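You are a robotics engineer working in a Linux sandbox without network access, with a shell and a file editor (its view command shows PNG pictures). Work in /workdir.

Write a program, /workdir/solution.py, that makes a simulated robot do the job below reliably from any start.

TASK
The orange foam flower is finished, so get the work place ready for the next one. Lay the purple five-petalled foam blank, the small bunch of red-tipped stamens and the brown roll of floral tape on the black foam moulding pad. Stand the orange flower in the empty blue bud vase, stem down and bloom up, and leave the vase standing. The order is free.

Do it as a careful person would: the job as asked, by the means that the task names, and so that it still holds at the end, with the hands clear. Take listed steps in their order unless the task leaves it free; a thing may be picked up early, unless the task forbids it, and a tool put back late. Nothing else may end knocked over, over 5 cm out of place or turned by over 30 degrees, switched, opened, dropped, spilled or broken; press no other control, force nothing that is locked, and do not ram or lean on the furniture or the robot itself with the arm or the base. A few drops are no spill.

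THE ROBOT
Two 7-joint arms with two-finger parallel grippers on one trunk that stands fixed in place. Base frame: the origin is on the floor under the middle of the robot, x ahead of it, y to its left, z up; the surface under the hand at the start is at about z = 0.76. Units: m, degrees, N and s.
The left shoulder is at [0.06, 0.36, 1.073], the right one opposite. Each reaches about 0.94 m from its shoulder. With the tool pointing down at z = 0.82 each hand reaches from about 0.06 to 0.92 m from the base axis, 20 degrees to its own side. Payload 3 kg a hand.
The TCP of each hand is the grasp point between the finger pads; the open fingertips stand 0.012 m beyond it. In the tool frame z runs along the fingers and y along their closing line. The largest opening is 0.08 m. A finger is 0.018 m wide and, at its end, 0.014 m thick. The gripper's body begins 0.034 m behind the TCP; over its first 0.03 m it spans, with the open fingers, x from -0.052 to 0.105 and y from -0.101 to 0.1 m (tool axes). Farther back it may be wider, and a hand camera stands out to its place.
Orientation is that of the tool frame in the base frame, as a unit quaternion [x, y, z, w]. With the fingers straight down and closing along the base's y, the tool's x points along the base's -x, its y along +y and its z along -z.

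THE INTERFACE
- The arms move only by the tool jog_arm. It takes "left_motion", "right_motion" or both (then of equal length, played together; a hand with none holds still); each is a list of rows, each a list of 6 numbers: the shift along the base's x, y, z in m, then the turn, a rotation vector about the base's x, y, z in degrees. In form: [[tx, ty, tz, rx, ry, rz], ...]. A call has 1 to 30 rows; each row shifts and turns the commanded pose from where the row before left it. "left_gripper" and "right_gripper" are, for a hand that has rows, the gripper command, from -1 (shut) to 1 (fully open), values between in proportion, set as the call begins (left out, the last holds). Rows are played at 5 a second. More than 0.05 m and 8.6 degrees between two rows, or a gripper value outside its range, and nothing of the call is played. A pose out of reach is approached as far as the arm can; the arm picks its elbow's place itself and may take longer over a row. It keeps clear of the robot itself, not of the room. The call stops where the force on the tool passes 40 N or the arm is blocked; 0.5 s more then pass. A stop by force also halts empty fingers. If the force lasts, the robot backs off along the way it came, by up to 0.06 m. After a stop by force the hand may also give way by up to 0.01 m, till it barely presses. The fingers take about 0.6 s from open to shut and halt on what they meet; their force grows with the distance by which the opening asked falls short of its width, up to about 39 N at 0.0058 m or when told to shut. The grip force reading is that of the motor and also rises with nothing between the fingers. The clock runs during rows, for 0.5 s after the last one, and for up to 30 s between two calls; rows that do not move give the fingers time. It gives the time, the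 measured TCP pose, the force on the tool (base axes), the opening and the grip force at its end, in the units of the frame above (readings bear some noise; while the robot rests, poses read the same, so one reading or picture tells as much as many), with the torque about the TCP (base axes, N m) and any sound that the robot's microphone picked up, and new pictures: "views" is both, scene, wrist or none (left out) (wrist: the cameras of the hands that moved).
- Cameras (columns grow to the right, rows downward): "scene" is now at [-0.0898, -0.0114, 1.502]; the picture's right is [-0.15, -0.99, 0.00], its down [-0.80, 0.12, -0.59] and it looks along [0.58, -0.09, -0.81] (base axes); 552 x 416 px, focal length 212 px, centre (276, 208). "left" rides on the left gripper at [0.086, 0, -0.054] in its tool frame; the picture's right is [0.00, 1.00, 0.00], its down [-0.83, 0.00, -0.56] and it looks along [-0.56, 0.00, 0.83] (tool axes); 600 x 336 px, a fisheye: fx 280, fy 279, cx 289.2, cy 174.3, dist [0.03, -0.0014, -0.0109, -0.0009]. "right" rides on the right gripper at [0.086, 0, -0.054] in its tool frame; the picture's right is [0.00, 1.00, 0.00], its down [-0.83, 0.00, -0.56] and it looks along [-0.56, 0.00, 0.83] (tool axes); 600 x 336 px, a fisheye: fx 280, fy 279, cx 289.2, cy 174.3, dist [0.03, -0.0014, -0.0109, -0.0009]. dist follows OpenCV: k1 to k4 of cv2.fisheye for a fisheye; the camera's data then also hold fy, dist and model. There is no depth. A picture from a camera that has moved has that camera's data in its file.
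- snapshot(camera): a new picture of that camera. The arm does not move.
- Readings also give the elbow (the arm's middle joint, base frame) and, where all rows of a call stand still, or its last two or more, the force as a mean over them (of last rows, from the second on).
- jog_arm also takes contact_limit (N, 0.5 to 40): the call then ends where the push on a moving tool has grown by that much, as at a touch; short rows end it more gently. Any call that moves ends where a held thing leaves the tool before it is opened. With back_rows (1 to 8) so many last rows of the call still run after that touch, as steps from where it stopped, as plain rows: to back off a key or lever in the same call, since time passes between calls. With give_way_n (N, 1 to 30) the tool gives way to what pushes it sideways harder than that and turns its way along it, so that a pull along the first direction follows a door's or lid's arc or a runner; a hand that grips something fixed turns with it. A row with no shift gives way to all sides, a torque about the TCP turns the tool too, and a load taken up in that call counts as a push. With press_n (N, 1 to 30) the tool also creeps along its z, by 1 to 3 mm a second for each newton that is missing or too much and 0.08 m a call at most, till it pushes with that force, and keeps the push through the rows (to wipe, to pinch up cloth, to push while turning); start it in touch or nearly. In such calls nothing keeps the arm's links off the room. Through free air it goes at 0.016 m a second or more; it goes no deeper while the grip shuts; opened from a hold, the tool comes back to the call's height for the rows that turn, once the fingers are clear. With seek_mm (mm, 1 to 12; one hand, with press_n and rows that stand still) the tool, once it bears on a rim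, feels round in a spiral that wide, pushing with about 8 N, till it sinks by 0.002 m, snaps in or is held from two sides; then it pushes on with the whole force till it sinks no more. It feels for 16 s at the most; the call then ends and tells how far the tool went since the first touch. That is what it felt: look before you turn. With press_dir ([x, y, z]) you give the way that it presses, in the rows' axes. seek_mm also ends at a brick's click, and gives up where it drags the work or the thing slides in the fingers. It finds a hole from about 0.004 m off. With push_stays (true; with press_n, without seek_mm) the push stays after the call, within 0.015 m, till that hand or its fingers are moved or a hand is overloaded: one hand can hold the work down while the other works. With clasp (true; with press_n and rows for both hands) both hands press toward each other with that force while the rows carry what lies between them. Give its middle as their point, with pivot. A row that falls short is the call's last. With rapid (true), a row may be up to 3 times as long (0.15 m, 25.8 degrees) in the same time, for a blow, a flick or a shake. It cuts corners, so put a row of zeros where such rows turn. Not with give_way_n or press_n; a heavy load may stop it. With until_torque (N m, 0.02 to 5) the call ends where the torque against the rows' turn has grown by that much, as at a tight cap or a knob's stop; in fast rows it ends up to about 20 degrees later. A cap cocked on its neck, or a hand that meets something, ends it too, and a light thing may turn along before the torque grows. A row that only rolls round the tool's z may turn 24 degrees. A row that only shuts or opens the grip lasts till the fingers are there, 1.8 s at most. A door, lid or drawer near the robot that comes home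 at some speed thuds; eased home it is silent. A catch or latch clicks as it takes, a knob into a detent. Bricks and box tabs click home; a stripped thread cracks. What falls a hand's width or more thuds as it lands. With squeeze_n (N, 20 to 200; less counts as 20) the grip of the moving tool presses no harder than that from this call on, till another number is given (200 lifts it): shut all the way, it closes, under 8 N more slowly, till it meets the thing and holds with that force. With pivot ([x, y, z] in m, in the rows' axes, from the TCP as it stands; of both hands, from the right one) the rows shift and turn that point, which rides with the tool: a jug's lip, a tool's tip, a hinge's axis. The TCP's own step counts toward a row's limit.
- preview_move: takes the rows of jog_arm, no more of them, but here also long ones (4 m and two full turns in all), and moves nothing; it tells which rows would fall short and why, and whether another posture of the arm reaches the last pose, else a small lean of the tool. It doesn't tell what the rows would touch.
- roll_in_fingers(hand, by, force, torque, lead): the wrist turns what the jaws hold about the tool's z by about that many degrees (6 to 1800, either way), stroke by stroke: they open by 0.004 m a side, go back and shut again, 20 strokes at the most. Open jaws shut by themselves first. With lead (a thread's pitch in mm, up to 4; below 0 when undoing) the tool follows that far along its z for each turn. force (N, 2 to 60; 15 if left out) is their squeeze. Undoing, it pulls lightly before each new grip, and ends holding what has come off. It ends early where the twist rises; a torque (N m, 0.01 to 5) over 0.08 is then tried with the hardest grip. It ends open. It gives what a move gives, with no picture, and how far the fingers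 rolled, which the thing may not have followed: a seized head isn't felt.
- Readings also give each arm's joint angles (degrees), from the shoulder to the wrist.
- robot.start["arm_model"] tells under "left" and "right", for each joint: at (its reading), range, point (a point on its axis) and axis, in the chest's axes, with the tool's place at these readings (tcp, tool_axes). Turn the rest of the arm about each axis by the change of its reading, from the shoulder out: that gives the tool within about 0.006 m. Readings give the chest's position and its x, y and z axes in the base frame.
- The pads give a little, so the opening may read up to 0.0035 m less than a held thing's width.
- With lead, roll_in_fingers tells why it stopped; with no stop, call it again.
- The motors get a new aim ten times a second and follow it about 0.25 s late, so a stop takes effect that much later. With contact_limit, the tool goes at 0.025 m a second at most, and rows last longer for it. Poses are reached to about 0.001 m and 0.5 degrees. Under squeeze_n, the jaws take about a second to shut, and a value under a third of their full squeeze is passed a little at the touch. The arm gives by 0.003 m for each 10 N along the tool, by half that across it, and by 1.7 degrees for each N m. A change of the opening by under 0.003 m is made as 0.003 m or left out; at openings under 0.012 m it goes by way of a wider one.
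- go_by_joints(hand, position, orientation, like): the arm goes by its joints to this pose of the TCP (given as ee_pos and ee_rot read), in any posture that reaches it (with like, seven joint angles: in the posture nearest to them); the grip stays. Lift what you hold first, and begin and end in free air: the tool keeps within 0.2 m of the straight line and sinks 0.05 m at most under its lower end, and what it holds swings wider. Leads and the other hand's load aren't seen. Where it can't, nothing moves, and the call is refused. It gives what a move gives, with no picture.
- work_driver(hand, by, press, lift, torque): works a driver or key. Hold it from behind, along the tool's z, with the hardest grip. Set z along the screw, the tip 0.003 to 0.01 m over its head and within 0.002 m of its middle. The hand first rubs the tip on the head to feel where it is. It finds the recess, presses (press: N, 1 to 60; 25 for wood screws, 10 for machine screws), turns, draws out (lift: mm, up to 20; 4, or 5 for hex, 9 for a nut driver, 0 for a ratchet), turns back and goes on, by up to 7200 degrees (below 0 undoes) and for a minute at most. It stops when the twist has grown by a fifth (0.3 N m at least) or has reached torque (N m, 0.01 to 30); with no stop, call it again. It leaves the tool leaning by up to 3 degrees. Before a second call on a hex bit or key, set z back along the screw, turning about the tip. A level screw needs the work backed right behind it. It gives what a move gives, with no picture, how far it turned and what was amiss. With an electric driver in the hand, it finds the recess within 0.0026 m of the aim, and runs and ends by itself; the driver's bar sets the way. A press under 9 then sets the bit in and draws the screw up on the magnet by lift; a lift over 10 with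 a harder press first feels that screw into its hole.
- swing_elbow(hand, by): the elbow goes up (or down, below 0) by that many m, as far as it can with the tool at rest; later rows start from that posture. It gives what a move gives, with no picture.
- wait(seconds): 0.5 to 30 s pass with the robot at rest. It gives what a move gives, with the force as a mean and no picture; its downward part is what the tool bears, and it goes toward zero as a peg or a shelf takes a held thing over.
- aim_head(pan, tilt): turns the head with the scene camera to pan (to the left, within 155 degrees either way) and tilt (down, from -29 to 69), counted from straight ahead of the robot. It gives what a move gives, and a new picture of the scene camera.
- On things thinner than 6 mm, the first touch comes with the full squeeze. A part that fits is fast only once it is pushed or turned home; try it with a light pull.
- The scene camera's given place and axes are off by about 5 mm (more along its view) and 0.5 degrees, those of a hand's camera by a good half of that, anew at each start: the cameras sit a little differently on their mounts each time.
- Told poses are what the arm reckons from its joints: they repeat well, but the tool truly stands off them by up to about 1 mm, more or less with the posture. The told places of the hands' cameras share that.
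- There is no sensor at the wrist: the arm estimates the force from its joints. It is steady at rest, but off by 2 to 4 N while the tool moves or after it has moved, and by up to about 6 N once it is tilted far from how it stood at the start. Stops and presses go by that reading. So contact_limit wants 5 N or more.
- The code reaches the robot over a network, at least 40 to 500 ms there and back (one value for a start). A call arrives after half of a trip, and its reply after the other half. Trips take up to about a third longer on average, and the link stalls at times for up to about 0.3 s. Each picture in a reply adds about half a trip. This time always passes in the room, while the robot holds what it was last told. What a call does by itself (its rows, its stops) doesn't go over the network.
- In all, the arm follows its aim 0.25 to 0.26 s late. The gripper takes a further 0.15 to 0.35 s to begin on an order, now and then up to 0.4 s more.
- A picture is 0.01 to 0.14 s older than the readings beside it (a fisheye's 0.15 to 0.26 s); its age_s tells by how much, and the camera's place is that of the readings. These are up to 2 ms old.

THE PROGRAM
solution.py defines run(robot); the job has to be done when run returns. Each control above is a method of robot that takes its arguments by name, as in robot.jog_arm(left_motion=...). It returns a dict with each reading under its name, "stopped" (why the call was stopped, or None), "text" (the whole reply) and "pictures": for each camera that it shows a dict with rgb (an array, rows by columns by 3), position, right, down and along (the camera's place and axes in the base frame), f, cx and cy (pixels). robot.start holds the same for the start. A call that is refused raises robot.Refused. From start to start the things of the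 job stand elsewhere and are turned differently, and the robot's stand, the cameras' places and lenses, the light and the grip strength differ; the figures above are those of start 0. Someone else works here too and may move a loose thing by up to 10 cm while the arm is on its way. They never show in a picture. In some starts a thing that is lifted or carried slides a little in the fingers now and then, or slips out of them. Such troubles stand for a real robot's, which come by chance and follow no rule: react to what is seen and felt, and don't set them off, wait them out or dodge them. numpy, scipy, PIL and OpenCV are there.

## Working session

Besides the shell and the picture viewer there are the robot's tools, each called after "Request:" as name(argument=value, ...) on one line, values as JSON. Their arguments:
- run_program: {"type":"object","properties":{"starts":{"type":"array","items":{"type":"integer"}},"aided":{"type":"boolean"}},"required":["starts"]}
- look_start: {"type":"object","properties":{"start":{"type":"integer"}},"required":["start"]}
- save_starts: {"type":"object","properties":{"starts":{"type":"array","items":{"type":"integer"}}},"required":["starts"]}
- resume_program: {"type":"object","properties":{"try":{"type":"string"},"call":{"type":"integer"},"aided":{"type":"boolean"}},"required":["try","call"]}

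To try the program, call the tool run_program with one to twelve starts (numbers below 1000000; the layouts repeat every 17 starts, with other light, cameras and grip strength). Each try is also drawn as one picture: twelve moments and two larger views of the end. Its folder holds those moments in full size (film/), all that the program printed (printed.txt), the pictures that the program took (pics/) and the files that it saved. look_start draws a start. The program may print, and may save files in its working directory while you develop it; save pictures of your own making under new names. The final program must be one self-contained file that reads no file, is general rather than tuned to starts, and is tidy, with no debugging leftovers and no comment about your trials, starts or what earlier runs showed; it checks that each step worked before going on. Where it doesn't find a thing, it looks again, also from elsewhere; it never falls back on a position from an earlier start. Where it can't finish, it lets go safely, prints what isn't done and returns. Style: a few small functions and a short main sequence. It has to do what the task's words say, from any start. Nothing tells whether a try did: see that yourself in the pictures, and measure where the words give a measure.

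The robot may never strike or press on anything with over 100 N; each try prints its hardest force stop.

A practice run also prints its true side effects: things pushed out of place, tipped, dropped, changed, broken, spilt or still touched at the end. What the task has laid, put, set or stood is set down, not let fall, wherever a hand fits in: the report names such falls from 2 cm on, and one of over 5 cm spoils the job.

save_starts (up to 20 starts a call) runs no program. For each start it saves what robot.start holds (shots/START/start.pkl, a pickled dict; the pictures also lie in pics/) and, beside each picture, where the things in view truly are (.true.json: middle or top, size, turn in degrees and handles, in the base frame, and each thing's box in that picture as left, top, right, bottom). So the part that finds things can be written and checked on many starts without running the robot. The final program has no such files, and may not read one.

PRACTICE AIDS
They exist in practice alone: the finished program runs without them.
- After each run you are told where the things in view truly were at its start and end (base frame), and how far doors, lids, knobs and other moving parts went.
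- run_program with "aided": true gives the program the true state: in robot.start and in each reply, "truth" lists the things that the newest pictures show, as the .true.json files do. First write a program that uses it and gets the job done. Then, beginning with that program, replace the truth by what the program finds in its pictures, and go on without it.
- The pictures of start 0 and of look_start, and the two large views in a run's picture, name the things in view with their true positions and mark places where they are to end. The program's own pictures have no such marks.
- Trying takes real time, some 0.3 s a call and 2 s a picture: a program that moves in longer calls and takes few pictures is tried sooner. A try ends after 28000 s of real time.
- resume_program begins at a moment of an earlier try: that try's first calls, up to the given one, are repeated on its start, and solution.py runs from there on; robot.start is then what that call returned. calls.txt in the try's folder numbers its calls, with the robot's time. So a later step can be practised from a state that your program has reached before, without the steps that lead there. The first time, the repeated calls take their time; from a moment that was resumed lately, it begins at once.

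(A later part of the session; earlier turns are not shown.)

Request:
run_program(starts=[136,137,138,139,140,141])

```text
start 136: the program ran to its end; ended at 294 s after 196 calls; force stops 0; side effects: none; picture: runs/047_start136/film.png
truly, at the start (base frame, m): floral tape roll middle [0.531, 0.019, 0.766], turned -12.0 degrees; moulding pad middle [0.757, -0.003, 0.766]; foam flower blank middle [0.55, -0.1, 0.76], its own corners [[0.526, -0.119, 0.76], [0.56, -0.128, 0.76], [0.58, -0.095, 0.76], [0.551, -0.071, 0.76]], 100% lying open; stamen bunch middle [0.464, -0.398, 0.763], turned -109.0 degrees; foam flower middle [0.578, 0.173, 0.775], turned -90.0 degrees; blue bud vase top [0.767, 0.143, 0.768], turned 98.0 degrees; bud vase middle [0.767, 0.143, 0.812], turned 98.0 degrees; foam leaf middle [0.686, 0.36, 0.764], its own corners [[0.675, 0.384, 0.764], [0.671, 0.342, 0.764], [0.692, 0.338, 0.764], [0.705, 0.377, 0.764]], 100% lying open; foam flower blank middle [0.683, -0.155, 0.763], its own corners [[0.652, -0.156, 0.763], [0.674, -0.183, 0.763], [0.71, -0.169, 0.763], [0.702, -0.133, 0.763]], 100% lying open; iron middle [0.886, -0.236, 0.858], turned -63.0 degrees; foam flower blank middle [0.741, 0.04, 0.769], its own corners [[0.714, 0.052, 0.769], [0.722, 0.018, 0.769], [0.76, 0.016, 0.769], [0.768, 0.053, 0.769]], 100% lying open; blank tray middle [0.725, 0.41, 0.767], turned -90.0 degrees; foam leaf middle [0.685, 0.462, 0.764], its own corners [[0.667, 0.48, 0.764], [0.677, 0.44, 0.764], [0.698, 0.443, 0.764], [0.697, 0.485, 0.764]], 100% lying open; foam flower blank middle [0.761, 0.41, 0.764], its own corners [[0.731, 0.406, 0.764], [0.755, 0.381, 0.764], [0.789, 0.399, 0.764], [0.777, 0.434, 0.764]], 100%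 lying open; sponge middle [0.705, -0.435, 0.776]; cutting mat middle [0.825, -0.05, 0.761], turned -90.0 degrees
truly, at the end (base frame, m): floral tape roll middle [0.787, -0.01, 0.775], turned 0.0 degrees; moulding pad middle [0.757, -0.003, 0.766]; foam flower blank middle [0.727, -0.03, 0.772], its own corners [[0.705, -0.047, 0.771], [0.741, -0.049, 0.769], [0.756, -0.025, 0.769], [0.726, -0.006, 0.777]], 92% lying open; stamen bunch middle [0.791, -0.078, 0.769], turned -84.0 degrees; foam flower middle [0.759, 0.139, 0.855], turned -148.0 degrees; blue bud vase top [0.767, 0.143, 0.768], turned 98.0 degrees; art brush middle [0.645, -0.52, 0.765], turned -88.0 degrees; foam leaf middle [0.685, 0.462, 0.764], its own corners [[0.667, 0.48, 0.764], [0.677, 0.44, 0.764], [0.698, 0.443, 0.764], [0.697, 0.485, 0.764]], 100% lying open; sponge middle [0.705, -0.435, 0.776]; foam leaf middle [0.686, 0.36, 0.764], its own corners [[0.675, 0.384, 0.764], [0.671, 0.342, 0.764], [0.692, 0.338, 0.764], [0.705, 0.377, 0.764]], 100% lying open; blank tray middle [0.725, 0.41, 0.767], turned -90.0 degrees; index card middle [0.705, -0.575, 0.761], turned -93.0 degrees; foam flower blank middle [0.761, 0.484, 0.764], its own corners [[0.733, 0.496, 0.764], [0.741, 0.462, 0.764], [0.78, 0.46, 0.764], [0.787, 0.497, 0.764]], 100% lying open; foam flower blank middle [0.761, 0.41, 0.764], its own corners [[0.731, 0.406, 0.764], [0.755, 0.381, 0.764], [0.789, 0.399, 0.764], [0.777, 0.434, 0.764]], 100% lying open
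truly, parts that move: iron heat dial turns from 0 (shut) to 270 (open) degrees: 0 at the start, 0 to 0 on the way, 0 at the end
tape roll: it is not between the fingers
stamens: stopped in row 5 (right hand): the held thing left the tool; the commanded pose is now the measured one
All done.

start 137: the program ran to its end; ended at 209 s after 149 calls; force stops 0; side effects: none; picture: runs/047_start137/film.png
truly, at the start (base frame, m): floral tape roll middle [0.414, -0.097, 0.766], turned 2.0 degrees; moulding pad middle [0.757, -0.053, 0.766]; foam flower blank middle [0.55, -0.15, 0.76], its own corners [[0.526, -0.169, 0.76], [0.56, -0.178, 0.76], [0.58, -0.145, 0.76], [0.551, -0.121, 0.76]], 100% lying open; stamen bunch middle [0.579, -0.005, 0.763], turned -137.0 degrees; foam flower middle [0.578, 0.123, 0.775], turned -90.0 degrees; blue bud vase top [0.716, 0.134, 0.768], turned -18.0 degrees; foam flower blank middle [0.683, -0.205, 0.763], its own corners [[0.652, -0.206, 0.763], [0.674, -0.233, 0.763], [0.71, -0.219, 0.763], [0.702, -0.183, 0.763]], 100% lying open; iron middle [0.886, -0.286, 0.858], turned -63.0 degrees; foam leaf middle [0.686, 0.31, 0.764], its own corners [[0.675, 0.334, 0.764], [0.671, 0.292, 0.764], [0.692, 0.288, 0.764], [0.705, 0.327, 0.764]], 100% lying open; foam flower blank middle [0.741, -0.01, 0.769], its own corners [[0.714, 0.002, 0.769], [0.722, -0.032, 0.769], [0.76, -0.034, 0.769], [0.768, 0.003, 0.769]], 100% lying open; foam leaf middle [0.685, 0.412, 0.764], its own corners [[0.667, 0.43, 0.764], [0.677, 0.39, 0.764], [0.698, 0.393, 0.764], [0.697, 0.435, 0.764]], 100% lying open; blank tray middle [0.725, 0.36, 0.767], turned -90.0 degrees; cutting mat middle [0.825, -0.1, 0.761], turned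 -90.0 degrees; bud vase middle [0.716, 0.134, 0.812], turned -18.0 degrees; foam flower blank middle [0.761, 0.36, 0.764], its own corners [[0.731, 0.356, 0.764], [0.755, 0.331, 0.764], [0.789, 0.349, 0.764], [0.777, 0.384, 0.764]], 100% lying open; loose tape end middle [0.867, -0.032, 0.773], its own corners [[0.885, -0.088, 0.763], [0.898, -0.046, 0.774], [0.898, -0.045, 0.763], [0.875, -0.091, 0.763]], 93% lying open
truly, at the end (base frame, m): floral tape roll middle [0.79, -0.059, 0.775], turned 10.0 degrees; moulding pad middle [0.757, -0.053, 0.766]; foam flower blank middle [0.722, -0.077, 0.772], its own corners [[0.699, -0.092, 0.771], [0.734, -0.099, 0.77], [0.749, -0.066, 0.772], [0.722, -0.054, 0.769]], 92% lying open; stamen bunch middle [0.741, -0.128, 0.771], turned -83.0 degrees; foam flower middle [0.713, 0.126, 0.855], turned -148.0 degrees; blue bud vase top [0.716, 0.134, 0.768], turned -18.0 degrees; foam leaf middle [0.685, 0.412, 0.764], its own corners [[0.667, 0.43, 0.764], [0.677, 0.39, 0.764], [0.698, 0.393, 0.764], [0.697, 0.435, 0.764]], 100% lying open; sponge middle [0.705, -0.485, 0.776]; art brush middle [0.645, -0.57, 0.765], turned -88.0 degrees; foam leaf middle [0.686, 0.31, 0.764], its own corners [[0.675, 0.334, 0.764], [0.671, 0.292, 0.764], [0.692, 0.288, 0.764], [0.705, 0.327, 0.764]], 100% lying open; blank tray middle [0.725, 0.36, 0.767], turned -90.0 degrees; foam flower blank middle [0.683, -0.205, 0.763], its own corners [[0.652, -0.206, 0.763], [0.674, -0.233, 0.763], [0.71, -0.219, 0.763], [0.702, -0.183, 0.763]], 100% lying open; foam flower blank middle [0.761, 0.434, 0.764], its own corners [[0.733, 0.446, 0.764], [0.741, 0.412, 0.764], [0.78, 0.41, 0.764], [0.787, 0.447, 0.764]], 100% lying open
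All done.

start 138: the program ran to its end; ended at 266 s after 168 calls; force stops 0; side effects: none; picture: runs/047_start138/film.png
truly, at the start (base frame, m): floral tape roll middle [0.418, -0.013, 0.766], turned -34.0 degrees; moulding pad middle [0.707, 0.047, 0.766]; foam flower blank middle [0.5, -0.05, 0.76], its own corners [[0.476, -0.069, 0.76], [0.51, -0.078, 0.76], [0.53, -0.045, 0.76], [0.501, -0.021, 0.76]], 100% lying open; stamen bunch middle [0.463, -0.349, 0.763], turned 119.0 degrees; foam flower middle [0.528, 0.223, 0.775], turned -90.0 degrees; blue bud vase top [0.709, 0.28, 0.768], turned -75.0 degrees; iron middle [0.836, -0.186, 0.858], turned -63.0 degrees; foam leaf middle [0.636, 0.41, 0.764], its own corners [[0.625, 0.434, 0.764], [0.621, 0.392, 0.764], [0.642, 0.388, 0.764], [0.655, 0.427, 0.764]], 100% lying open; foam flower blank middle [0.633, -0.105, 0.763], its own corners [[0.602, -0.106, 0.763], [0.624, -0.133, 0.763], [0.66, -0.119, 0.763], [0.652, -0.083, 0.763]], 100% lying open; bud vase middle [0.709, 0.28, 0.812], turned -75.0 degrees; blank tray middle [0.675, 0.46, 0.767], turned -90.0 degrees; foam leaf middle [0.635, 0.512, 0.764], its own corners [[0.617, 0.53, 0.764], [0.627, 0.49, 0.764], [0.648, 0.493, 0.764], [0.647, 0.535, 0.764]], 100% lying open; sponge middle [0.655, -0.385, 0.776]; foam flower blank middle [0.711, 0.46, 0.764], its own corners [[0.681, 0.456, 0.764], [0.705, 0.431, 0.764], [0.739, 0.449, 0.764], [0.727, 0.484, 0.764]], 100% lying open; foam flower blank middle [0.691, 0.09, 0.769], its own corners [[0.664, 0.102, 0.769], [0.672, 0.068, 0.769], [0.71, 0.066, 0.769], [0.718, 0.103, 0.769]], 100% lying open; cutting mat middle [0.775, 0.0, 0.761], turned -90.0 degrees
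truly, at the end (base frame, m): floral tape roll middle [0.742, 0.039, 0.775], turned -25.0 degrees; moulding pad middle [0.707, 0.047, 0.766]; foam flower blank middle [0.674, 0.024, 0.772], its own corners [[0.653, 0.004, 0.771], [0.691, 0.006, 0.77], [0.703, 0.029, 0.777], [0.672, 0.05, 0.771]], 98% lying open; stamen bunch middle [0.742, -0.027, 0.771], turned 95.0 degrees; foam flower middle [0.701, 0.277, 0.855], turned -150.0 degrees; blue bud vase top [0.709, 0.28, 0.768], turned -75.0 degrees; art brush middle [0.595, -0.47, 0.765], turned -88.0 degrees; foam leaf middle [0.636, 0.41, 0.764], its own corners [[0.625, 0.434, 0.764], [0.621, 0.392, 0.764], [0.642, 0.388, 0.764], [0.655, 0.427, 0.764]], 100% lying open; sponge middle [0.655, -0.385, 0.776]; foam leaf middle [0.635, 0.512, 0.764], its own corners [[0.617, 0.53, 0.764], [0.627, 0.49, 0.764], [0.648, 0.493, 0.764], [0.647, 0.535, 0.764]], 100% lying open; blank tray middle [0.675, 0.46, 0.767], turned -90.0 degrees; index card middle [0.655, -0.525, 0.761], turned -93.0 degrees; foam flower blank middle [0.711, 0.46, 0.764], its own corners [[0.681, 0.456, 0.764], [0.705, 0.431, 0.764], [0.739, 0.449, 0.764], [0.727, 0.484, 0.764]], 100% lying open; foam flower blank middle [0.711, 0.534, 0.764], its own corners [[0.683, 0.546, 0.764], [0.691, 0.512, 0.764], [0.73, 0.51, 0.764], [0.737, 0.547, 0.764]], 100% lying open; bud vase middle [0.709, 0.28, 0.812], turned -75.0 degrees
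purple blank: it is not between the fingers
All done.

start 139: the program ran to its end; ended at 312 s after 202 calls; force stops 1, the hardest at 40 N; side effects: none; picture: runs/047_start139/film.png
truly, at the start (base frame, m): floral tape roll middle [0.457, -0.109, 0.766], turned -67.0 degrees; moulding pad middle [0.757, -0.103, 0.766]; foam flower blank middle [0.55, -0.2, 0.76], its own corners [[0.526, -0.219, 0.76], [0.56, -0.228, 0.76], [0.58, -0.195, 0.76], [0.551, -0.171, 0.76]], 100% lying open; stamen bunch middle [0.545, -0.425, 0.763], turned -161.0 degrees; foam flower middle [0.578, 0.073, 0.775], turned -90.0 degrees; blue bud vase top [0.719, 0.032, 0.768], turned 177.0 degrees; foam flower blank middle [0.683, -0.255, 0.763], its own corners [[0.652, -0.256, 0.763], [0.674, -0.283, 0.763], [0.71, -0.269, 0.763], [0.702, -0.233, 0.763]], 100% lying open; iron middle [0.886, -0.336, 0.858], turned -63.0 degrees; bud vase middle [0.719, 0.032, 0.812], turned 177.0 degrees; sponge middle [0.705, -0.535, 0.776]; foam flower blank middle [0.741, -0.06, 0.769], its own corners [[0.714, -0.048, 0.769], [0.722, -0.082, 0.769], [0.76, -0.084, 0.769], [0.768, -0.048, 0.769]], 100% lying open; cutting mat middle [0.825, -0.15, 0.761], turned -90.0 degrees; foam leaf middle [0.686, 0.26, 0.764], its own corners [[0.675, 0.283, 0.764], [0.671, 0.242, 0.764], [0.692, 0.237, 0.764], [0.705, 0.277, 0.764]], 100% lying open; art brush middle [0.645, -0.62, 0.765], turned -88.0 degrees; blank tray middle [0.725, 0.31, 0.767], turned -90.0 degrees; foam leaf middle [0.685, 0.362, 0.764], its own corners [[0.667, 0.38, 0.764], [0.677, 0.34, 0.764], [0.698, 0.342, 0.764], [0.697, 0.384, 0.764]], 100% lying open
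truly, at the end (base frame, m): floral tape roll middle [0.788, -0.112, 0.775], turned -69.0 degrees; moulding pad middle [0.757, -0.103, 0.766]; foam flower blank middle [0.722, -0.129, 0.773], its own corners [[0.695, -0.128, 0.774], [0.717, -0.156, 0.778], [0.751, -0.137, 0.778], [0.733, -0.103, 0.774]], 100% lying open; stamen bunch middle [0.738, -0.182, 0.771], turned -88.0 degrees; foam flower middle [0.712, 0.027, 0.855], turned -148.0 degrees; blue bud vase top [0.719, 0.032, 0.768], turned 177.0 degrees; foam leaf middle [0.685, 0.362, 0.764], its own corners [[0.667, 0.38, 0.764], [0.677, 0.34, 0.764], [0.698, 0.342, 0.764], [0.697, 0.384, 0.764]], 100% lying open; foam flower blank middle [0.683, -0.255, 0.763], its own corners [[0.652, -0.256, 0.763], [0.674, -0.283, 0.763], [0.71, -0.269, 0.763], [0.702, -0.233, 0.763]], 100% lying open; sponge middle [0.705, -0.535, 0.776]; art brush middle [0.645, -0.62, 0.765], turned -88.0 degrees; foam leaf middle [0.686, 0.26, 0.764], its own corners [[0.675, 0.283, 0.764], [0.671, 0.242, 0.764], [0.692, 0.237, 0.764], [0.705, 0.277, 0.764]], 100% lying open; blank tray middle [0.725, 0.31, 0.767], turned -90.0 degrees; foam flower blank middle [0.761, 0.384, 0.764], its own corners [[0.733, 0.396, 0.764], [0.741, 0.362, 0.764], [0.78, 0.36, 0.764], [0.787, 0.396, 0.764]], 100% lying open
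truly, parts that move: iron heat dial turns from 0 (shut) to 270 (open) degrees: 0 at the start, 0 to 0 on the way, 0 at the end
tape roll: it hangs on the wrong side of the fingers
stamens: stopped in row 3 (right hand): the held thing left the tool; the commanded pose is now the measured one
All done.

start 140: the program ran to its end; ended at 209 s after 147 calls; force stops 0; side effects: none; picture: runs/047_start140/film.png
truly, at the start (base frame, m): floral tape roll middle [0.356, -0.071, 0.766], turned -94.0 degrees; moulding pad middle [0.707, -0.003, 0.766]; foam flower blank middle [0.5, -0.1, 0.76], its own corners [[0.476, -0.119, 0.76], [0.51, -0.128, 0.76], [0.53, -0.095, 0.76], [0.501, -0.071, 0.76]], 100% lying open; stamen bunch middle [0.438, -0.01, 0.763], turned 30.0 degrees; foam flower middle [0.528, 0.173, 0.775], turned -90.0 degrees; blue bud vase top [0.712, 0.166, 0.768], turned 135.0 degrees; foam flower blank middle [0.633, -0.155, 0.763], its own corners [[0.602, -0.156, 0.763], [0.624, -0.183, 0.763], [0.66, -0.169, 0.763], [0.652, -0.133, 0.763]], 100% lying open; iron middle [0.836, -0.236, 0.858], turned -63.0 degrees; foam leaf middle [0.636, 0.36, 0.764], its own corners [[0.625, 0.383, 0.764], [0.621, 0.342, 0.764], [0.642, 0.337, 0.764], [0.655, 0.377, 0.764]], 100% lying open; foam leaf middle [0.635, 0.462, 0.764], its own corners [[0.617, 0.48, 0.764], [0.627, 0.44, 0.764], [0.648, 0.442, 0.764], [0.647, 0.484, 0.764]], 100% lying open; blank tray middle [0.675, 0.41, 0.767], turned -90.0 degrees; foam flower blank middle [0.711, 0.41, 0.764], its own corners [[0.681, 0.406, 0.764], [0.706, 0.381, 0.764], [0.739, 0.399, 0.764], [0.727, 0.434, 0.764]], 100% lying open; sponge middle [0.655, -0.435, 0.776];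 cutting mat middle [0.775, -0.05, 0.761], turned -90.0 degrees; bud vase middle [0.712, 0.166, 0.812], turned 135.0 degrees; foam flower blank middle [0.711, 0.484, 0.764], its own corners [[0.683, 0.496, 0.764], [0.691, 0.462, 0.764], [0.73, 0.46, 0.764], [0.737, 0.496, 0.764]], 100% lying open
truly, at the end (base frame, m): floral tape roll middle [0.745, -0.006, 0.775], turned -86.0 degrees; moulding pad middle [0.707, -0.003, 0.766]; foam flower blank middle [0.674, -0.027, 0.772], its own corners [[0.653, -0.044, 0.775], [0.685, -0.049, 0.769], [0.703, -0.018, 0.773], [0.673, -0.003, 0.77]], 92% lying open; stamen bunch middle [0.744, -0.075, 0.771], turned 94.0 degrees; foam flower middle [0.704, 0.162, 0.855], turned -150.0 degrees; blue bud vase top [0.712, 0.166, 0.768], turned 135.0 degrees; foam leaf middle [0.635, 0.462, 0.764], its own corners [[0.617, 0.48, 0.764], [0.627, 0.44, 0.764], [0.648, 0.442, 0.764], [0.647, 0.484, 0.764]], 100% lying open; art brush middle [0.595, -0.52, 0.765], turned -88.0 degrees; sponge middle [0.655, -0.435, 0.776]; foam leaf middle [0.636, 0.36, 0.764], its own corners [[0.625, 0.383, 0.764], [0.621, 0.342, 0.764], [0.642, 0.337, 0.764], [0.655, 0.377, 0.764]], 100% lying open; blank tray middle [0.675, 0.41, 0.767], turned -90.0 degrees; foam flower blank middle [0.711, 0.484, 0.764], its own corners [[0.683, 0.496, 0.764], [0.691, 0.462, 0.764], [0.73, 0.46, 0.764], [0.737, 0.496, 0.764]], 100% lying open; foam flower blank middle [0.711, 0.41, 0.764], its own corners [[0.681, 0.406, 0.764], [0.706, 0.381, 0.764], [0.739, 0.399, 0.764], [0.727, 0.434, 0.764]], 100% lying open; index card middle [0.655, -0.575, 0.761], turned -93.0 degrees; foam flower blank middle [0.633, -0.155, 0.763], its own corners [[0.602, -0.156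, 0.763], [0.624, -0.183, 0.763], [0.66, -0.169, 0.763], [0.652, -0.133, 0.763]], 100% lying open
All done.

start 141: the program ran to its end; ended at 240 s after 169 calls; force stops 0; side effects: none; picture: runs/047_start141/film.png
truly, at the start (base frame, m): floral tape roll middle [0.407, 0.017, 0.766], turned 156.0 degrees; moulding pad middle [0.757, -0.103, 0.766]; foam flower blank middle [0.55, -0.2, 0.76], its own corners [[0.526, -0.219, 0.76], [0.56, -0.228, 0.76], [0.58, -0.195, 0.76], [0.551, -0.171, 0.76]], 100% lying open; stamen bunch middle [0.553, -0.506, 0.763], turned 125.0 degrees; foam flower middle [0.578, 0.073, 0.775], turned -90.0 degrees; blue bud vase top [0.739, 0.057, 0.768], turned -61.0 degrees; foam leaf middle [0.686, 0.26, 0.764], its own corners [[0.675, 0.283, 0.764], [0.671, 0.242, 0.764], [0.692, 0.237, 0.764], [0.705, 0.277, 0.764]], 100% lying open; foam flower blank middle [0.683, -0.255, 0.763], its own corners [[0.652, -0.256, 0.763], [0.674, -0.283, 0.763], [0.71, -0.269, 0.763], [0.702, -0.233, 0.763]], 100% lying open; bud vase middle [0.739, 0.057, 0.812], turned -61.0 degrees; blank tray middle [0.725, 0.31, 0.767], turned -90.0 degrees; foam leaf middle [0.685, 0.362, 0.764], its own corners [[0.667, 0.38, 0.764], [0.677, 0.34, 0.764], [0.698, 0.342, 0.764], [0.697, 0.384, 0.764]], 100% lying open; foam flower blank middle [0.761, 0.31, 0.764], its own corners [[0.731, 0.306, 0.764], [0.755, 0.281, 0.764], [0.789, 0.299, 0.764], [0.777, 0.334, 0.764]], 100% lying open; foam flower blank middle [0.761, 0.384, 0.764], its own corners [[0.733, 0.396, 0.764], [0.741, 0.362, 0.764], [0.78, 0.36, 0.764], [0.787, 0.396, 0.764]], 100% lying open; iron middle [0.886, -0.336, 0.858], turned -63.0 degrees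; foam flower blank middle [0.741, -0.06, 0.769], its own corners [[0.714, -0.048, 0.769], [0.722, -0.082, 0.769], [0.76, -0.084, 0.769], [0.768, -0.048, 0.769]], 100% lying open; cutting mat middle [0.825, -0.15, 0.761], turned -90.0 degrees
truly, at the end (base frame, m): floral tape roll middle [0.795, -0.111, 0.775], turned 161.0 degrees; moulding pad middle [0.757, -0.103, 0.766]; foam flower blank middle [0.722, -0.127, 0.772], its own corners [[0.699, -0.143, 0.772], [0.733, -0.15, 0.769], [0.75, -0.118, 0.77], [0.721, -0.104, 0.771]], 93% lying open; stamen bunch middle [0.792, -0.175, 0.771], turned 94.0 degrees; foam flower middle [0.738, 0.063, 0.854], turned -164.0 degrees; blue bud vase top [0.739, 0.057, 0.768], turned -61.0 degrees; foam leaf middle [0.685, 0.362, 0.764], its own corners [[0.667, 0.38, 0.764], [0.677, 0.34, 0.764], [0.698, 0.342, 0.764], [0.697, 0.384, 0.764]], 100% lying open; foam flower blank middle [0.683, -0.255, 0.763], its own corners [[0.652, -0.256, 0.763], [0.674, -0.283, 0.763], [0.71, -0.269, 0.763], [0.702, -0.233, 0.763]], 100% lying open; sponge middle [0.705, -0.535, 0.776]; art brush middle [0.645, -0.62, 0.765], turned -88.0 degrees; foam leaf middle [0.686, 0.26, 0.764], its own corners [[0.675, 0.283, 0.764], [0.671, 0.242, 0.764], [0.692, 0.237, 0.764], [0.705, 0.277, 0.764]], 100% lying open; blank tray middle [0.725, 0.31, 0.767], turned -90.0 degrees; foam flower blank middle [0.761, 0.384, 0.764], its own corners [[0.733, 0.396, 0.764], [0.741, 0.362, 0.764], [0.78, 0.36, 0.764], [0.787, 0.396, 0.764]], 100% lying open
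truly, parts that move: iron heat dial turns from 0 (shut) to 270 (open) degrees: 0 at the start, 0 to 0 on the way, 0 at the end
tape roll: it is not between the fingers
All done.
```

```bash
cd /workdir; grep -n -i -E "stop|force" runs/047_start139/calls.txt | head; ls runs/047_start139/pics/*right.png | xargs -n1 basename | paste -sd' '; python3 - <<'E'
import cv2,glob,numpy as np
f=sorted(glob.glob('/workdir/runs/047_start139/pics/*right.png'))
last=lambda s: sorted(glob.glob(f'/workdir/runs/047_start{s}/pics/*right.png'))[-1]
a=[cv2.imread(x) for x in (f[9],f[10],f[13],f[14])]
b=[cv2.resize(cv2.imread(last(s))[20:188,160:460],None,fx=2,fy=2,interpolation=cv2.INTER_CUBIC) for s in (136,139)]
cv2.imwrite('/workdir/v/b.png',np.vstack([np.hstack(a[:2]),np.hstack(a[2:]),np.hstack(b)]))
E
```

```text
000_right.png 009_right.png 012_right.png 015_right.png 019_right.png 030_right.png 044_right.png 046_right.png 050_right.png 053_right.png 063_right.png 079_right.png 081_right.png 085_right.png 088_right.png 098_right.png 111_right.png 114_right.png 117_right.png 120_right.png 124_right.png 141_right.png 144_right.png 147_right.png 150_right.png 154_right.png 163_right.png 178_right.png 181_right.png 202_right.png 204_right.png 208_right.png 211_right.png 216_right.png 218_right.png 231_right.png 233_right.png
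```

View /workdir/v/b.png

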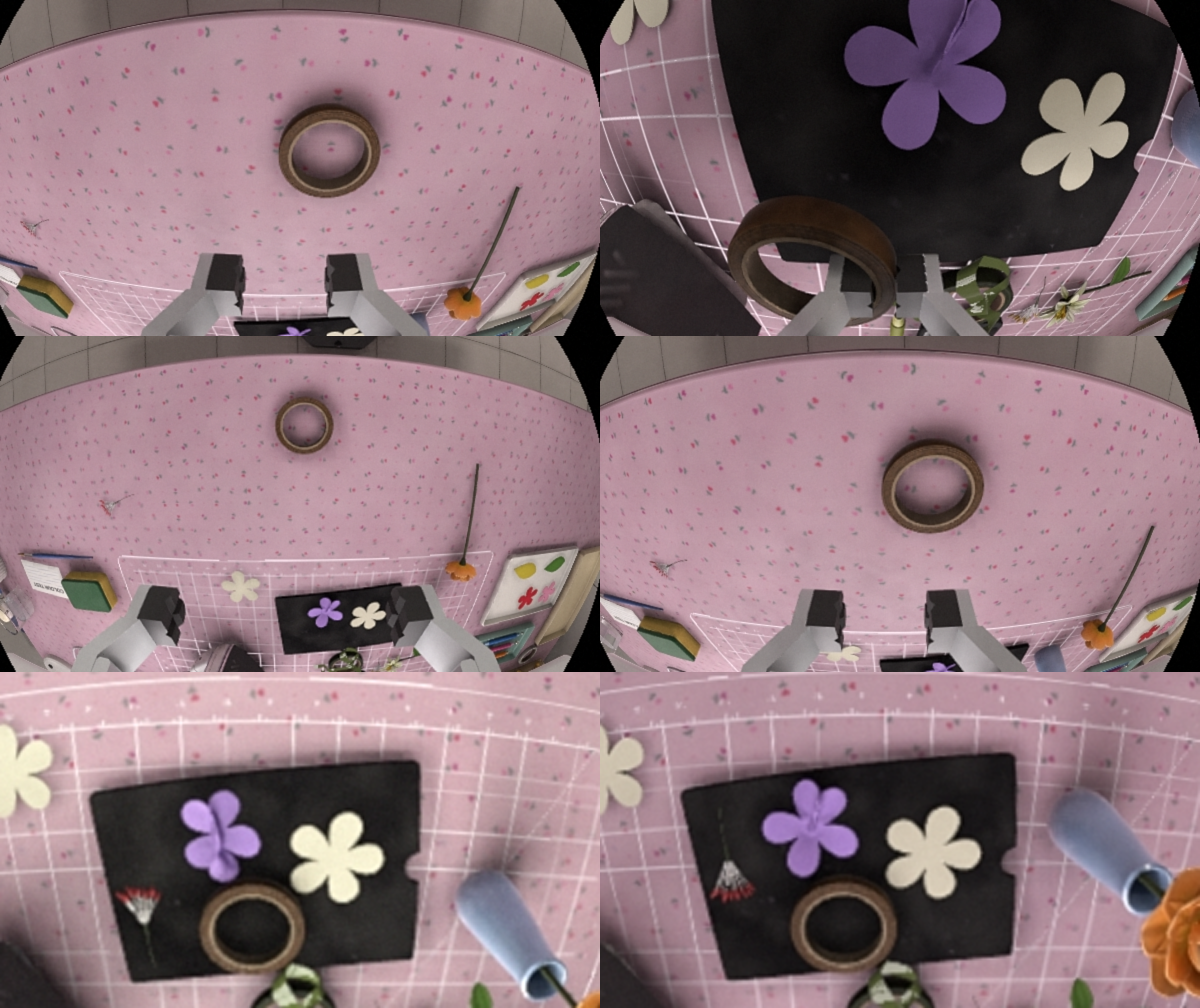

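```bash
cd /workdir; cat runs/047_start139/printed.txt; sed -n 1,125p runs/047_start139/calls.txt | awk '{printf "%s:%s%s ",$1,$2,($4=="jog_arm"?"":substr($4,1,1))}'; echo; grep -l "40 N\|passed\|force on the tool passed" runs/04*/log.txt; grep -h "STOP" runs/0[34]*/log.txt | grep -v "changed by as much\|held thing left" | cut -c1-260 | head
```

```text
tape roll: it hangs on the wrong side of the fingers
stamens: stopped in row 3 (right hand): the held thing left the tool; the commanded pose is now the measured one
All done.
1:1.3 2:3.0 3:4.0g 4:4.9 5:8.2 6:10.1g 7:12.6 8:12.7s 9:14.5 10:14.7s 11:16.1 12:17.9 13:18.1s 14:19.4 15:21.4 16:21.6s 17:22.8 18:24.9 19:26.5 20:27.6 21:30.1 22:31.1 23:32.2 24:33.9 25:34.1s 26:36.4 27:38.3 28:39.6 29:41.5 30:44.5 31:45.4g 32:46.3 33:47.1 34:48.0g 35:51.3 36:51.4s 37:54.0 38:54.2s 39:55.5 40:57.5 41:57.6s 42:59.0 43:60.6 44:60.8s 45:62.0 46:64.2 47:66.1 48:68.1 49:70.0 50:71.5 51:73.3 52:73.5s 53:82.9 54:88.6 55:91.0 56:92.7 57:94.7 58:96.8 59:97.8g 60:98.7 61:99.6 62:100.5g 63:102.9 64:103.1s 65:104.9 66:105.1s 67:106.3 68:108.2 69:108.4s 70:109.8 71:111.8 72:111.9s 73:113.2 74:115.3 75:117.0 76:119.1 77:120.1 78:121.6 79:123.5 80:123.7s 81:125.9 82:127.9 83:129.2 84:131.1 85:134.2 86:135.2g 87:136.1 88:137.0 89:137.9g 90:140.4 91:140.5s 92:142.3 93:142.5s 94:143.8 95:145.7 96:145.8s 97:147.0 98:149.0 99:149.2s 100:153.3 101:154.8 102:155.0s 103:156.4 104:158.1 105:159.6 106:161.7 107:162.8 108:164.0 109:166.1 110:168.2 111:171.6 112:172.7g 113:173.6 114:174.4 115:175.3g 116:178.5 117:178.7s 118:181.2 119:181.4s 120:182.7 121:184.6 122:184.7s 123:185.9 124:187.9 125:188.1s 
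runs/040_start118/log.txt
224 l run/stand_flower/head_for [0.6156, 0.0548, 0.9014] a[-80.  83.] F[-4.4, 2.5, 1.2] o0.0015 38.1 q[-38, 94, 70, 85, -164, -33, 63] STOP stopped in row 3 (left hand): the arm was blocked (forearm on something outside); the commanded pose is now th 
136 r take/touch/head_for [0.3168, -0.2211, 0.7725] a[24.  0.] F[-1.2, 0.4, 2.7] o0.0429 0.1 q[-60, -40, 115, 163, 93, 36, -57] STOP stopped in row 6 (right hand): the force on the tool passed its limit at 40 N (the readings are from after the 
```

Request:
run_program(starts=[142,143,144,145,146,147])

```text
start 142: the program ran to its end; ended at 273 s after 148 calls; force stops 0; side effects: none; picture: runs/048_start142/film.png
truly, at the start (base frame, m): floral tape roll middle [0.495, -0.213, 0.766], turned 146.0 degrees; moulding pad middle [0.807, -0.153, 0.766]; foam flower blank middle [0.6, -0.25, 0.76], its own corners [[0.576, -0.269, 0.76], [0.61, -0.278, 0.76], [0.63, -0.245, 0.76], [0.601, -0.221, 0.76]], 100% lying open; stamen bunch middle [0.535, -0.509, 0.763], turned 122.0 degrees; foam flower middle [0.628, 0.023, 0.775], turned -90.0 degrees; blue bud vase top [0.825, 0.048, 0.768], turned -49.0 degrees; foam flower blank middle [0.733, -0.305, 0.763], its own corners [[0.702, -0.306, 0.763], [0.724, -0.333, 0.763], [0.76, -0.319, 0.763], [0.752, -0.283, 0.763]], 100% lying open; iron middle [0.936, -0.386, 0.858], turned -63.0 degrees; sponge middle [0.755, -0.585, 0.776]; foam leaf middle [0.736, 0.21, 0.764], its own corners [[0.725, 0.233, 0.764], [0.721, 0.192, 0.764], [0.742, 0.187, 0.764], [0.755, 0.227, 0.764]], 100% lying open; foam flower blank middle [0.791, -0.11, 0.769], its own corners [[0.764, -0.098, 0.769], [0.772, -0.132, 0.769],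 [0.81, -0.134, 0.769], [0.818, -0.098, 0.769]], 100% lying open; bud vase middle [0.825, 0.048, 0.812], turned -49.0 degrees; cutting mat middle [0.875, -0.2, 0.761], turned -90.0 degrees; blank tray middle [0.775, 0.26, 0.767], turned -90.0 degrees; foam leaf middle [0.735, 0.312, 0.764], its own corners [[0.717, 0.33, 0.764], [0.727, 0.29, 0.764], [0.748, 0.292, 0.764], [0.747, 0.334, 0.764]], 100% lying open; foam flower blank middle [0.811, 0.26, 0.764], its own corners [[0.781, 0.256, 0.764], [0.805, 0.231, 0.764], [0.839, 0.249, 0.764], [0.827, 0.284, 0.764]], 100% lying open
truly, at the end (base frame, m): floral tape roll middle [0.845, -0.162, 0.775], turned 148.0 degrees; moulding pad middle [0.807, -0.153, 0.766]; foam flower blank middle [0.774, -0.178, 0.772], its own corners [[0.753, -0.196, 0.777], [0.788, -0.197, 0.769], [0.803, -0.171, 0.773], [0.771, -0.152, 0.772]], 93% lying open; stamen bunch middle [0.844, -0.229, 0.771], turned 99.0 degrees; foam flower middle [0.817, 0.044, 0.855], turned -160.0 degrees; blue bud vase top [0.825, 0.048, 0.768], turned -49.0 degrees; foam flower blank middle [0.733, -0.305, 0.763], its own corners [[0.702, -0.306, 0.763], [0.724, -0.333, 0.763], [0.76, -0.319, 0.763], [0.752, -0.283, 0.763]], 100% lying open; foam leaf middle [0.735, 0.312, 0.764], its own corners [[0.717, 0.33, 0.764], [0.727, 0.29, 0.764], [0.748, 0.292, 0.764], [0.747, 0.334, 0.764]], 100% lying open
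truly, parts that move: iron heat dial turns from 0 (shut) to 270 (open) degrees: 0 at the start, 0 to 0 on the way, 0 at the end
All done.

start 143: the program ran to its end; ended at 218 s after 148 calls; force stops 0; side effects: none; picture: runs/048_start143/film.png
truly, at the start (base frame, m): floral tape roll middle [0.587, -0.28, 0.766], turned 35.0 degrees; moulding pad middle [0.807, -0.103, 0.766]; foam flower blank middle [0.6, -0.2, 0.76], its own corners [[0.576, -0.219, 0.76], [0.61, -0.228, 0.76], [0.63, -0.195, 0.76], [0.601, -0.171, 0.76]], 100% lying open; stamen bunch middle [0.529, -0.15, 0.763], turned 76.0 degrees; foam flower middle [0.628, 0.073, 0.775], turned -90.0 degrees; blue bud vase top [0.827, 0.078, 0.768], turned -180.0 degrees; foam flower blank middle [0.733, -0.255, 0.763], its own corners [[0.702, -0.256, 0.763], [0.724, -0.283, 0.763], [0.76, -0.269, 0.763], [0.752, -0.233, 0.763]], 100% lying open; foam leaf middle [0.736, 0.26, 0.764], its own corners [[0.725, 0.283, 0.764], [0.721, 0.242, 0.764], [0.742, 0.237, 0.764], [0.755, 0.277, 0.764]], 100% lying open; foam flower blank middle [0.791, -0.06, 0.769], its own corners [[0.764, -0.048, 0.769], [0.772, -0.082, 0.769], [0.81, -0.084, 0.769], [0.818, -0.048, 0.769]], 100% lying open; foam leaf middle [0.735, 0.362, 0.764], its own corners [[0.717, 0.38, 0.764], [0.727, 0.34, 0.764], [0.748, 0.342, 0.764], [0.747, 0.384, 0.764]], 100% lying open; blank tray middle [0.775, 0.31, 0.767], turned -90.0 degrees; foam flower blank middle [0.811, 0.31, 0.764], its own corners [[0.781, 0.306, 0.764], [0.805, 0.281, 0.764], [0.839, 0.299, 0.764], [0.827, 0.334, 0.764]], 100% lying open; iron middle [0.936, -0.336, 0.858], turned -63.0 degrees; bud vase middle [0.827, 0.078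, 0.812], turned -180.0 degrees; cutting mat middle [0.875, -0.15, 0.761], turned -90.0 degrees; foam flower blank middle [0.811, 0.384, 0.764], its own corners [[0.783, 0.396, 0.764], [0.791, 0.362, 0.764], [0.83, 0.36, 0.764], [0.837, 0.396, 0.764]], 100% lying open
truly, at the end (base frame, m): floral tape roll middle [0.84, -0.112, 0.775], turned 40.0 degrees; moulding pad middle [0.807, -0.103, 0.766]; foam flower blank middle [0.769, -0.129, 0.774], its own corners [[0.745, -0.143, 0.775], [0.777, -0.154, 0.769], [0.799, -0.125, 0.77], [0.769, -0.104, 0.769]], 94% lying open; stamen bunch middle [0.842, -0.179, 0.772], turned 94.0 degrees; foam flower middle [0.824, 0.07, 0.855], turned -156.0 degrees; blue bud vase top [0.827, 0.078, 0.768], turned -180.0 degrees; foam leaf middle [0.735, 0.362, 0.764], its own corners [[0.717, 0.38, 0.764], [0.727, 0.34, 0.764], [0.748, 0.342, 0.764], [0.747, 0.384, 0.764]], 100% lying open; foam flower blank middle [0.733, -0.255, 0.763], its own corners [[0.702, -0.256, 0.763], [0.724, -0.283, 0.763], [0.76, -0.269, 0.763], [0.752, -0.233, 0.763]], 100% lying open
All done.

start 144: the program ran to its end; ended at 321 s after 167 calls; force stops 0; side effects: none; picture: runs/048_start144/film.png
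truly, at the start (base frame, m): floral tape roll middle [0.44, -0.029, 0.766], turned -170.0 degrees; moulding pad middle [0.757, -0.103, 0.766]; foam flower blank middle [0.55, -0.2, 0.76], its own corners [[0.526, -0.219, 0.76], [0.56, -0.228, 0.76], [0.58, -0.195, 0.76], [0.551, -0.171, 0.76]], 100% lying open; stamen bunch middle [0.418, -0.268, 0.763], turned 73.0 degrees; foam flower middle [0.578, 0.073, 0.775], turned -90.0 degrees; blue bud vase top [0.754, 0.057, 0.768], turned 86.0 degrees; foam flower blank middle [0.683, -0.255, 0.763], its own corners [[0.652, -0.256, 0.763], [0.674, -0.283, 0.763], [0.71, -0.269, 0.763], [0.702, -0.233, 0.763]], 100% lying open; foam leaf middle [0.686, 0.26, 0.764], its own corners [[0.675, 0.283, 0.764], [0.671, 0.242, 0.764], [0.692, 0.237, 0.764], [0.705, 0.277, 0.764]], 100% lying open; foam leaf middle [0.685, 0.362, 0.764], its own corners [[0.667, 0.38, 0.764], [0.677, 0.34, 0.764], [0.698, 0.342, 0.764], [0.697, 0.384, 0.764]], 100% lying open; foam flower blank middle [0.741, -0.06, 0.769], its own corners [[0.714, -0.048, 0.769], [0.722, -0.082, 0.769], [0.76, -0.084, 0.769], [0.768, -0.048, 0.769]], 100% lying open; blank tray middle [0.725, 0.31, 0.767], turned -90.0 degrees; bud vase middle [0.754, 0.057, 0.812], turned 86.0 degrees; foam flower blank middle [0.761, 0.31, 0.764], its own corners [[0.731, 0.306, 0.764], [0.755, 0.281, 0.764], [0.789, 0.299, 0.764], [0.777, 0.334, 0.764]], 100% lying open; iron middle [0.886, -0.336, 0.858], turned -63.0 degrees; cutting mat middle [0.825, -0.15, 0.761], turned -90.0 degrees; foam flower blank middle [0.761, 0.384, 0.764], its own corners [[0.733, 0.396, 0.764], [0.741, 0.362, 0.764], [0.78, 0.36, 0.764], [0.787, 0.396, 0.764]], 100% lying open
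truly, at the end (base frame, m): floral tape roll middle [0.79, -0.111, 0.775], turned -147.0 degrees; moulding pad middle [0.757, -0.103, 0.766]; foam flower blank middle [0.723, -0.127, 0.773], its own corners [[0.702, -0.144, 0.772], [0.735, -0.147, 0.771], [0.751, -0.121, 0.769], [0.718, -0.103, 0.773]], 90% lying open; stamen bunch middle [0.792, -0.176, 0.772], turned 93.0 degrees; foam flower middle [0.746, 0.059, 0.855], turned -149.0 degrees; blue bud vase top [0.754, 0.057, 0.768], turned 86.0 degrees; foam leaf middle [0.685, 0.362, 0.764], its own corners [[0.667, 0.38, 0.764], [0.677, 0.34, 0.764], [0.698, 0.342, 0.764], [0.697, 0.384, 0.764]], 100% lying open; foam flower blank middle [0.683, -0.255, 0.763], its own corners [[0.652, -0.256, 0.763], [0.674, -0.283, 0.763], [0.71, -0.269, 0.763], [0.702, -0.233, 0.763]], 100% lying open; sponge middle [0.705, -0.535, 0.776]; art brush middle [0.645, -0.62, 0.765], turned -88.0 degrees; foam leaf middle [0.686, 0.26, 0.764], its own corners [[0.675, 0.283, 0.764], [0.671, 0.242, 0.764], [0.692, 0.237, 0.764], [0.705, 0.277, 0.764]], 100% lying open; blank tray middle [0.725, 0.31, 0.767], turned -90.0 degrees; foam flower blank middle [0.761, 0.384, 0.764], its own corners [[0.733, 0.396, 0.764], [0.741, 0.362, 0.764], [0.78, 0.36, 0.764], [0.787, 0.396, 0.764]], 100% lying open
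tape roll: stopped in row 5 (right hand): the held thing left the tool; the commanded pose is now the measured one
All done.

start 145: the program ran to its end; ended at 213 s after 146 calls; force stops 0; side effects: none; picture: runs/048_start145/film.png
truly, at the start (base frame, m): floral tape roll middle [0.446, -0.104, 0.766], turned 99.0 degrees; moulding pad middle [0.757, -0.103, 0.766]; foam flower blank middle [0.55, -0.2, 0.76], its own corners [[0.526, -0.219, 0.76], [0.56, -0.228, 0.76], [0.58, -0.195, 0.76], [0.551, -0.171, 0.76]], 100% lying open; stamen bunch middle [0.479, -0.301, 0.763], turned -87.0 degrees; foam flower middle [0.578, 0.073, 0.775], turned -90.0 degrees; blue bud vase top [0.763, 0.03, 0.768], turned 66.0 degrees; foam leaf middle [0.686, 0.26, 0.764], its own corners [[0.675, 0.284, 0.764], [0.671, 0.242, 0.764], [0.692, 0.238, 0.764], [0.705, 0.277, 0.764]], 100% lying open; blank tray middle [0.725, 0.31, 0.767], turned -90.0 degrees; bud vase middle [0.763, 0.03, 0.812], turned 66.0 degrees; foam flower blank middle [0.761, 0.31, 0.764], its own corners [[0.731, 0.306, 0.764], [0.755, 0.281, 0.764], [0.789, 0.299, 0.764], [0.777, 0.334, 0.764]], 100% lying open; foam leaf middle [0.685, 0.362, 0.764], its own corners [[0.667, 0.38, 0.764], [0.677, 0.34, 0.764], [0.698, 0.343, 0.764], [0.697, 0.385, 0.764]], 100% lying open; foam flower blank middle [0.683, -0.255, 0.763], its own corners [[0.652, -0.256, 0.763], [0.674, -0.283, 0.763], [0.71, -0.269, 0.763], [0.702, -0.233, 0.763]], 100% lying open; iron middle [0.886, -0.336, 0.858], turned -63.0 degrees; foam flower blank middle [0.761, 0.384, 0.764], its own corners [[0.733, 0.396, 0.764], [0.741, 0.362, 0.764], [0.78, 0.36, 0.764], [0.787, 0.397, 0.764]], 100%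 lying open; ball tool middle [0.873, 0.29, 0.77], turned 90.0 degrees; foam flower blank middle [0.741, -0.06, 0.769], its own corners [[0.714, -0.048, 0.769], [0.722, -0.082, 0.769], [0.76, -0.084, 0.769], [0.768, -0.047, 0.769]], 100% lying open
truly, at the end (base frame, m): floral tape roll middle [0.796, -0.109, 0.775], turned 104.0 degrees; moulding pad middle [0.757, -0.103, 0.766]; foam flower blank middle [0.727, -0.137, 0.774], its own corners [[0.71, -0.158, 0.772], [0.744, -0.153, 0.769], [0.754, -0.128, 0.781], [0.724, -0.117, 0.769]], 86% lying open; stamen bunch middle [0.738, -0.181, 0.772], turned -88.0 degrees; foam flower middle [0.758, 0.036, 0.855], turned -151.0 degrees; blue bud vase top [0.763, 0.03, 0.768], turned 66.0 degrees; foam leaf middle [0.685, 0.362, 0.764], its own corners [[0.667, 0.38, 0.764], [0.677, 0.34, 0.764], [0.698, 0.343, 0.764], [0.697, 0.385, 0.764]], 100% lying open; foam flower blank middle [0.683, -0.255, 0.763], its own corners [[0.652, -0.256, 0.763], [0.674, -0.283, 0.763], [0.71, -0.269, 0.763], [0.702, -0.233, 0.763]], 100% lying open; sponge middle [0.705, -0.535, 0.776]; art brush middle [0.645, -0.62, 0.765], turned -88.0 degrees; foam leaf middle [0.686, 0.26, 0.764], its own corners [[0.675, 0.284, 0.764], [0.671, 0.242, 0.764], [0.692, 0.238, 0.764], [0.705, 0.277, 0.764]], 100% lying open; blank tray middle [0.725, 0.31, 0.767], turned -90.0 degrees; foam flower blank middle [0.761, 0.384, 0.764], its own corners [[0.733, 0.396, 0.764], [0.741, 0.362, 0.764], [0.78, 0.36, 0.764], [0.787, 0.397, 0.764]], 100% lying open
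All done.

start 146: the program ran to its end; ended at 209 s after 145 calls; force stops 0; side effects: none; picture: runs/048_start146/film.png
truly, at the start (base frame, m): floral tape roll middle [0.427, -0.078, 0.766], turned -31.0 degrees; moulding pad middle [0.757, -0.053, 0.766]; foam flower blank middle [0.55, -0.15, 0.76], its own corners [[0.526, -0.169, 0.76], [0.56, -0.178, 0.76], [0.58, -0.145, 0.76], [0.551, -0.121, 0.76]], 100% lying open; stamen bunch middle [0.572, -0.348, 0.763], turned 128.0 degrees; foam flower middle [0.578, 0.123, 0.775], turned -90.0 degrees; blue bud vase top [0.769, 0.1, 0.768], turned 107.0 degrees; foam flower blank middle [0.683, -0.205, 0.763], its own corners [[0.652, -0.206, 0.763], [0.674, -0.233, 0.763], [0.71, -0.219, 0.763], [0.702, -0.183, 0.763]], 100% lying open; foam leaf middle [0.686, 0.31, 0.764], its own corners [[0.675, 0.333, 0.764], [0.671, 0.292, 0.764], [0.692, 0.287, 0.764], [0.705, 0.327, 0.764]], 100% lying open; foam flower blank middle [0.741, -0.01, 0.769], its own corners [[0.714, 0.002, 0.769], [0.722, -0.032, 0.769], [0.76, -0.034, 0.769], [0.768, 0.002, 0.769]], 100% lying open; iron middle [0.886, -0.286, 0.858], turned -63.0 degrees; foam leaf middle [0.685, 0.412, 0.764], its own corners [[0.667, 0.43, 0.764], [0.677, 0.39, 0.764], [0.698, 0.392, 0.764], [0.697, 0.434, 0.764]], 100% lying open; blank tray middle [0.725, 0.36, 0.767], turned -90.0 degrees; bud vase middle [0.769, 0.1, 0.812], turned 107.0 degrees; cutting mat middle [0.825, -0.1, 0.761], turned -90.0 degrees; foam flower blank middle [0.761, 0.36, 0.764], its own corners [[0.731, 0.356, 0.764], [0.756, 0.331, 0.764], [0.789, 0.349, 0.764], [0.777, 0.384, 0.764]], 100% lying open; sponge middle [0.705, -0.485, 0.776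]
truly, at the end (base frame, m): floral tape roll middle [0.792, -0.064, 0.775], turned -26.0 degrees; moulding pad middle [0.757, -0.053, 0.766]; foam flower blank middle [0.723, -0.082, 0.772], its own corners [[0.701, -0.099, 0.772], [0.735, -0.103, 0.769], [0.753, -0.079, 0.772], [0.723, -0.057, 0.769]], 94% lying open; stamen bunch middle [0.796, -0.125, 0.772], turned 100.0 degrees; foam flower middle [0.766, 0.094, 0.853], turned -166.0 degrees; blue bud vase top [0.769, 0.1, 0.768], turned 107.0 degrees; foam leaf middle [0.685, 0.412, 0.764], its own corners [[0.667, 0.43, 0.764], [0.677, 0.39, 0.764], [0.698, 0.392, 0.764], [0.697, 0.434, 0.764]], 100% lying open; sponge middle [0.705, -0.485, 0.776]; art brush middle [0.645, -0.57, 0.765], turned -88.0 degrees; foam leaf middle [0.686, 0.31, 0.764], its own corners [[0.675, 0.333, 0.764], [0.671, 0.292, 0.764], [0.692, 0.287, 0.764], [0.705, 0.327, 0.764]], 100% lying open; blank tray middle [0.725, 0.36, 0.767], turned -90.0 degrees; foam flower blank middle [0.683, -0.205, 0.763], its own corners [[0.652, -0.206, 0.763], [0.674, -0.233, 0.763], [0.71, -0.219, 0.763], [0.702, -0.183, 0.763]], 100% lying open; foam flower blank middle [0.761, 0.434, 0.764], its own corners [[0.733, 0.446, 0.764], [0.741, 0.412, 0.764], [0.78, 0.41, 0.764], [0.787, 0.446, 0.764]], 100% lying open
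All done.

start 147: the program ran to its end; ended at 214 s after 150 calls; force stops 0; side effects: none; picture: runs/048_start147/film.png
truly, at the start (base frame, m): floral tape roll middle [0.551, -0.18, 0.766], turned -107.0 degrees; moulding pad middle [0.807, -0.153, 0.766]; foam flower blank middle [0.6, -0.25, 0.76], its own corners [[0.576, -0.269, 0.76], [0.61, -0.278, 0.76], [0.63, -0.245, 0.76], [0.601, -0.221, 0.76]], 100% lying open; stamen bunch middle [0.568, -0.461, 0.763], turned -124.0 degrees; foam flower middle [0.628, 0.023, 0.775], turned -90.0 degrees; blue bud vase top [0.757, 0.007, 0.768], turned -98.0 degrees; bud vase middle [0.757, 0.007, 0.812], turned -98.0 degrees; foam flower blank middle [0.733, -0.305, 0.763], its own corners [[0.702, -0.306, 0.763], [0.724, -0.333, 0.763], [0.76, -0.319, 0.763], [0.752, -0.283, 0.763]], 100% lying open; foam leaf middle [0.736, 0.21, 0.764], its own corners [[0.725, 0.233, 0.764], [0.721, 0.192, 0.764], [0.742, 0.187, 0.764], [0.755, 0.227, 0.764]], 100% lying open; blank tray middle [0.775, 0.26, 0.767], turned -90.0 degrees; foam leaf middle [0.735, 0.312, 0.764], its own corners [[0.717, 0.33, 0.764], [0.727, 0.29, 0.764], [0.748, 0.292, 0.764], [0.747, 0.334, 0.764]], 100% lying open; iron middle [0.936, -0.386, 0.858], turned -63.0 degrees; sponge middle [0.755, -0.585, 0.776]; foam flower blank middle [0.791, -0.11, 0.769], its own corners [[0.764, -0.098, 0.769], [0.772, -0.132, 0.769], [0.81, -0.134, 0.769], [0.818, -0.098, 0.769]], 100% lying open; foam flower blank middle [0.811, 0.26, 0.764], its own corners [[0.781, 0.256, 0.764], [0.805, 0.231, 0.764], [0.839, 0.249, 0.764], [0.827, 0.284, 0.764]], 100% lying open; cutting mat middle [0.875, -0.2, 0.761], turned -90.0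 degrees
truly, at the end (base frame, m): floral tape roll middle [0.845, -0.159, 0.775], turned -102.0 degrees; moulding pad middle [0.806, -0.153, 0.766]; foam flower blank middle [0.776, -0.167, 0.773], its own corners [[0.757, -0.186, 0.773], [0.789, -0.187, 0.773], [0.805, -0.159, 0.77], [0.769, -0.143, 0.777]], 95% lying open; stamen bunch middle [0.79, -0.229, 0.772], turned -92.0 degrees; foam flower middle [0.749, 0.01, 0.855], turned -151.0 degrees; blue bud vase top [0.757, 0.007, 0.768], turned -98.0 degrees; foam flower blank middle [0.733, -0.305, 0.763], its own corners [[0.702, -0.306, 0.763], [0.724, -0.333, 0.763], [0.76, -0.319, 0.763], [0.752, -0.283, 0.763]], 100% lying open; foam leaf middle [0.735, 0.312, 0.764], its own corners [[0.717, 0.33, 0.764], [0.727, 0.29, 0.764], [0.748, 0.292, 0.764], [0.747, 0.334, 0.764]], 100% lying open
All done.
```

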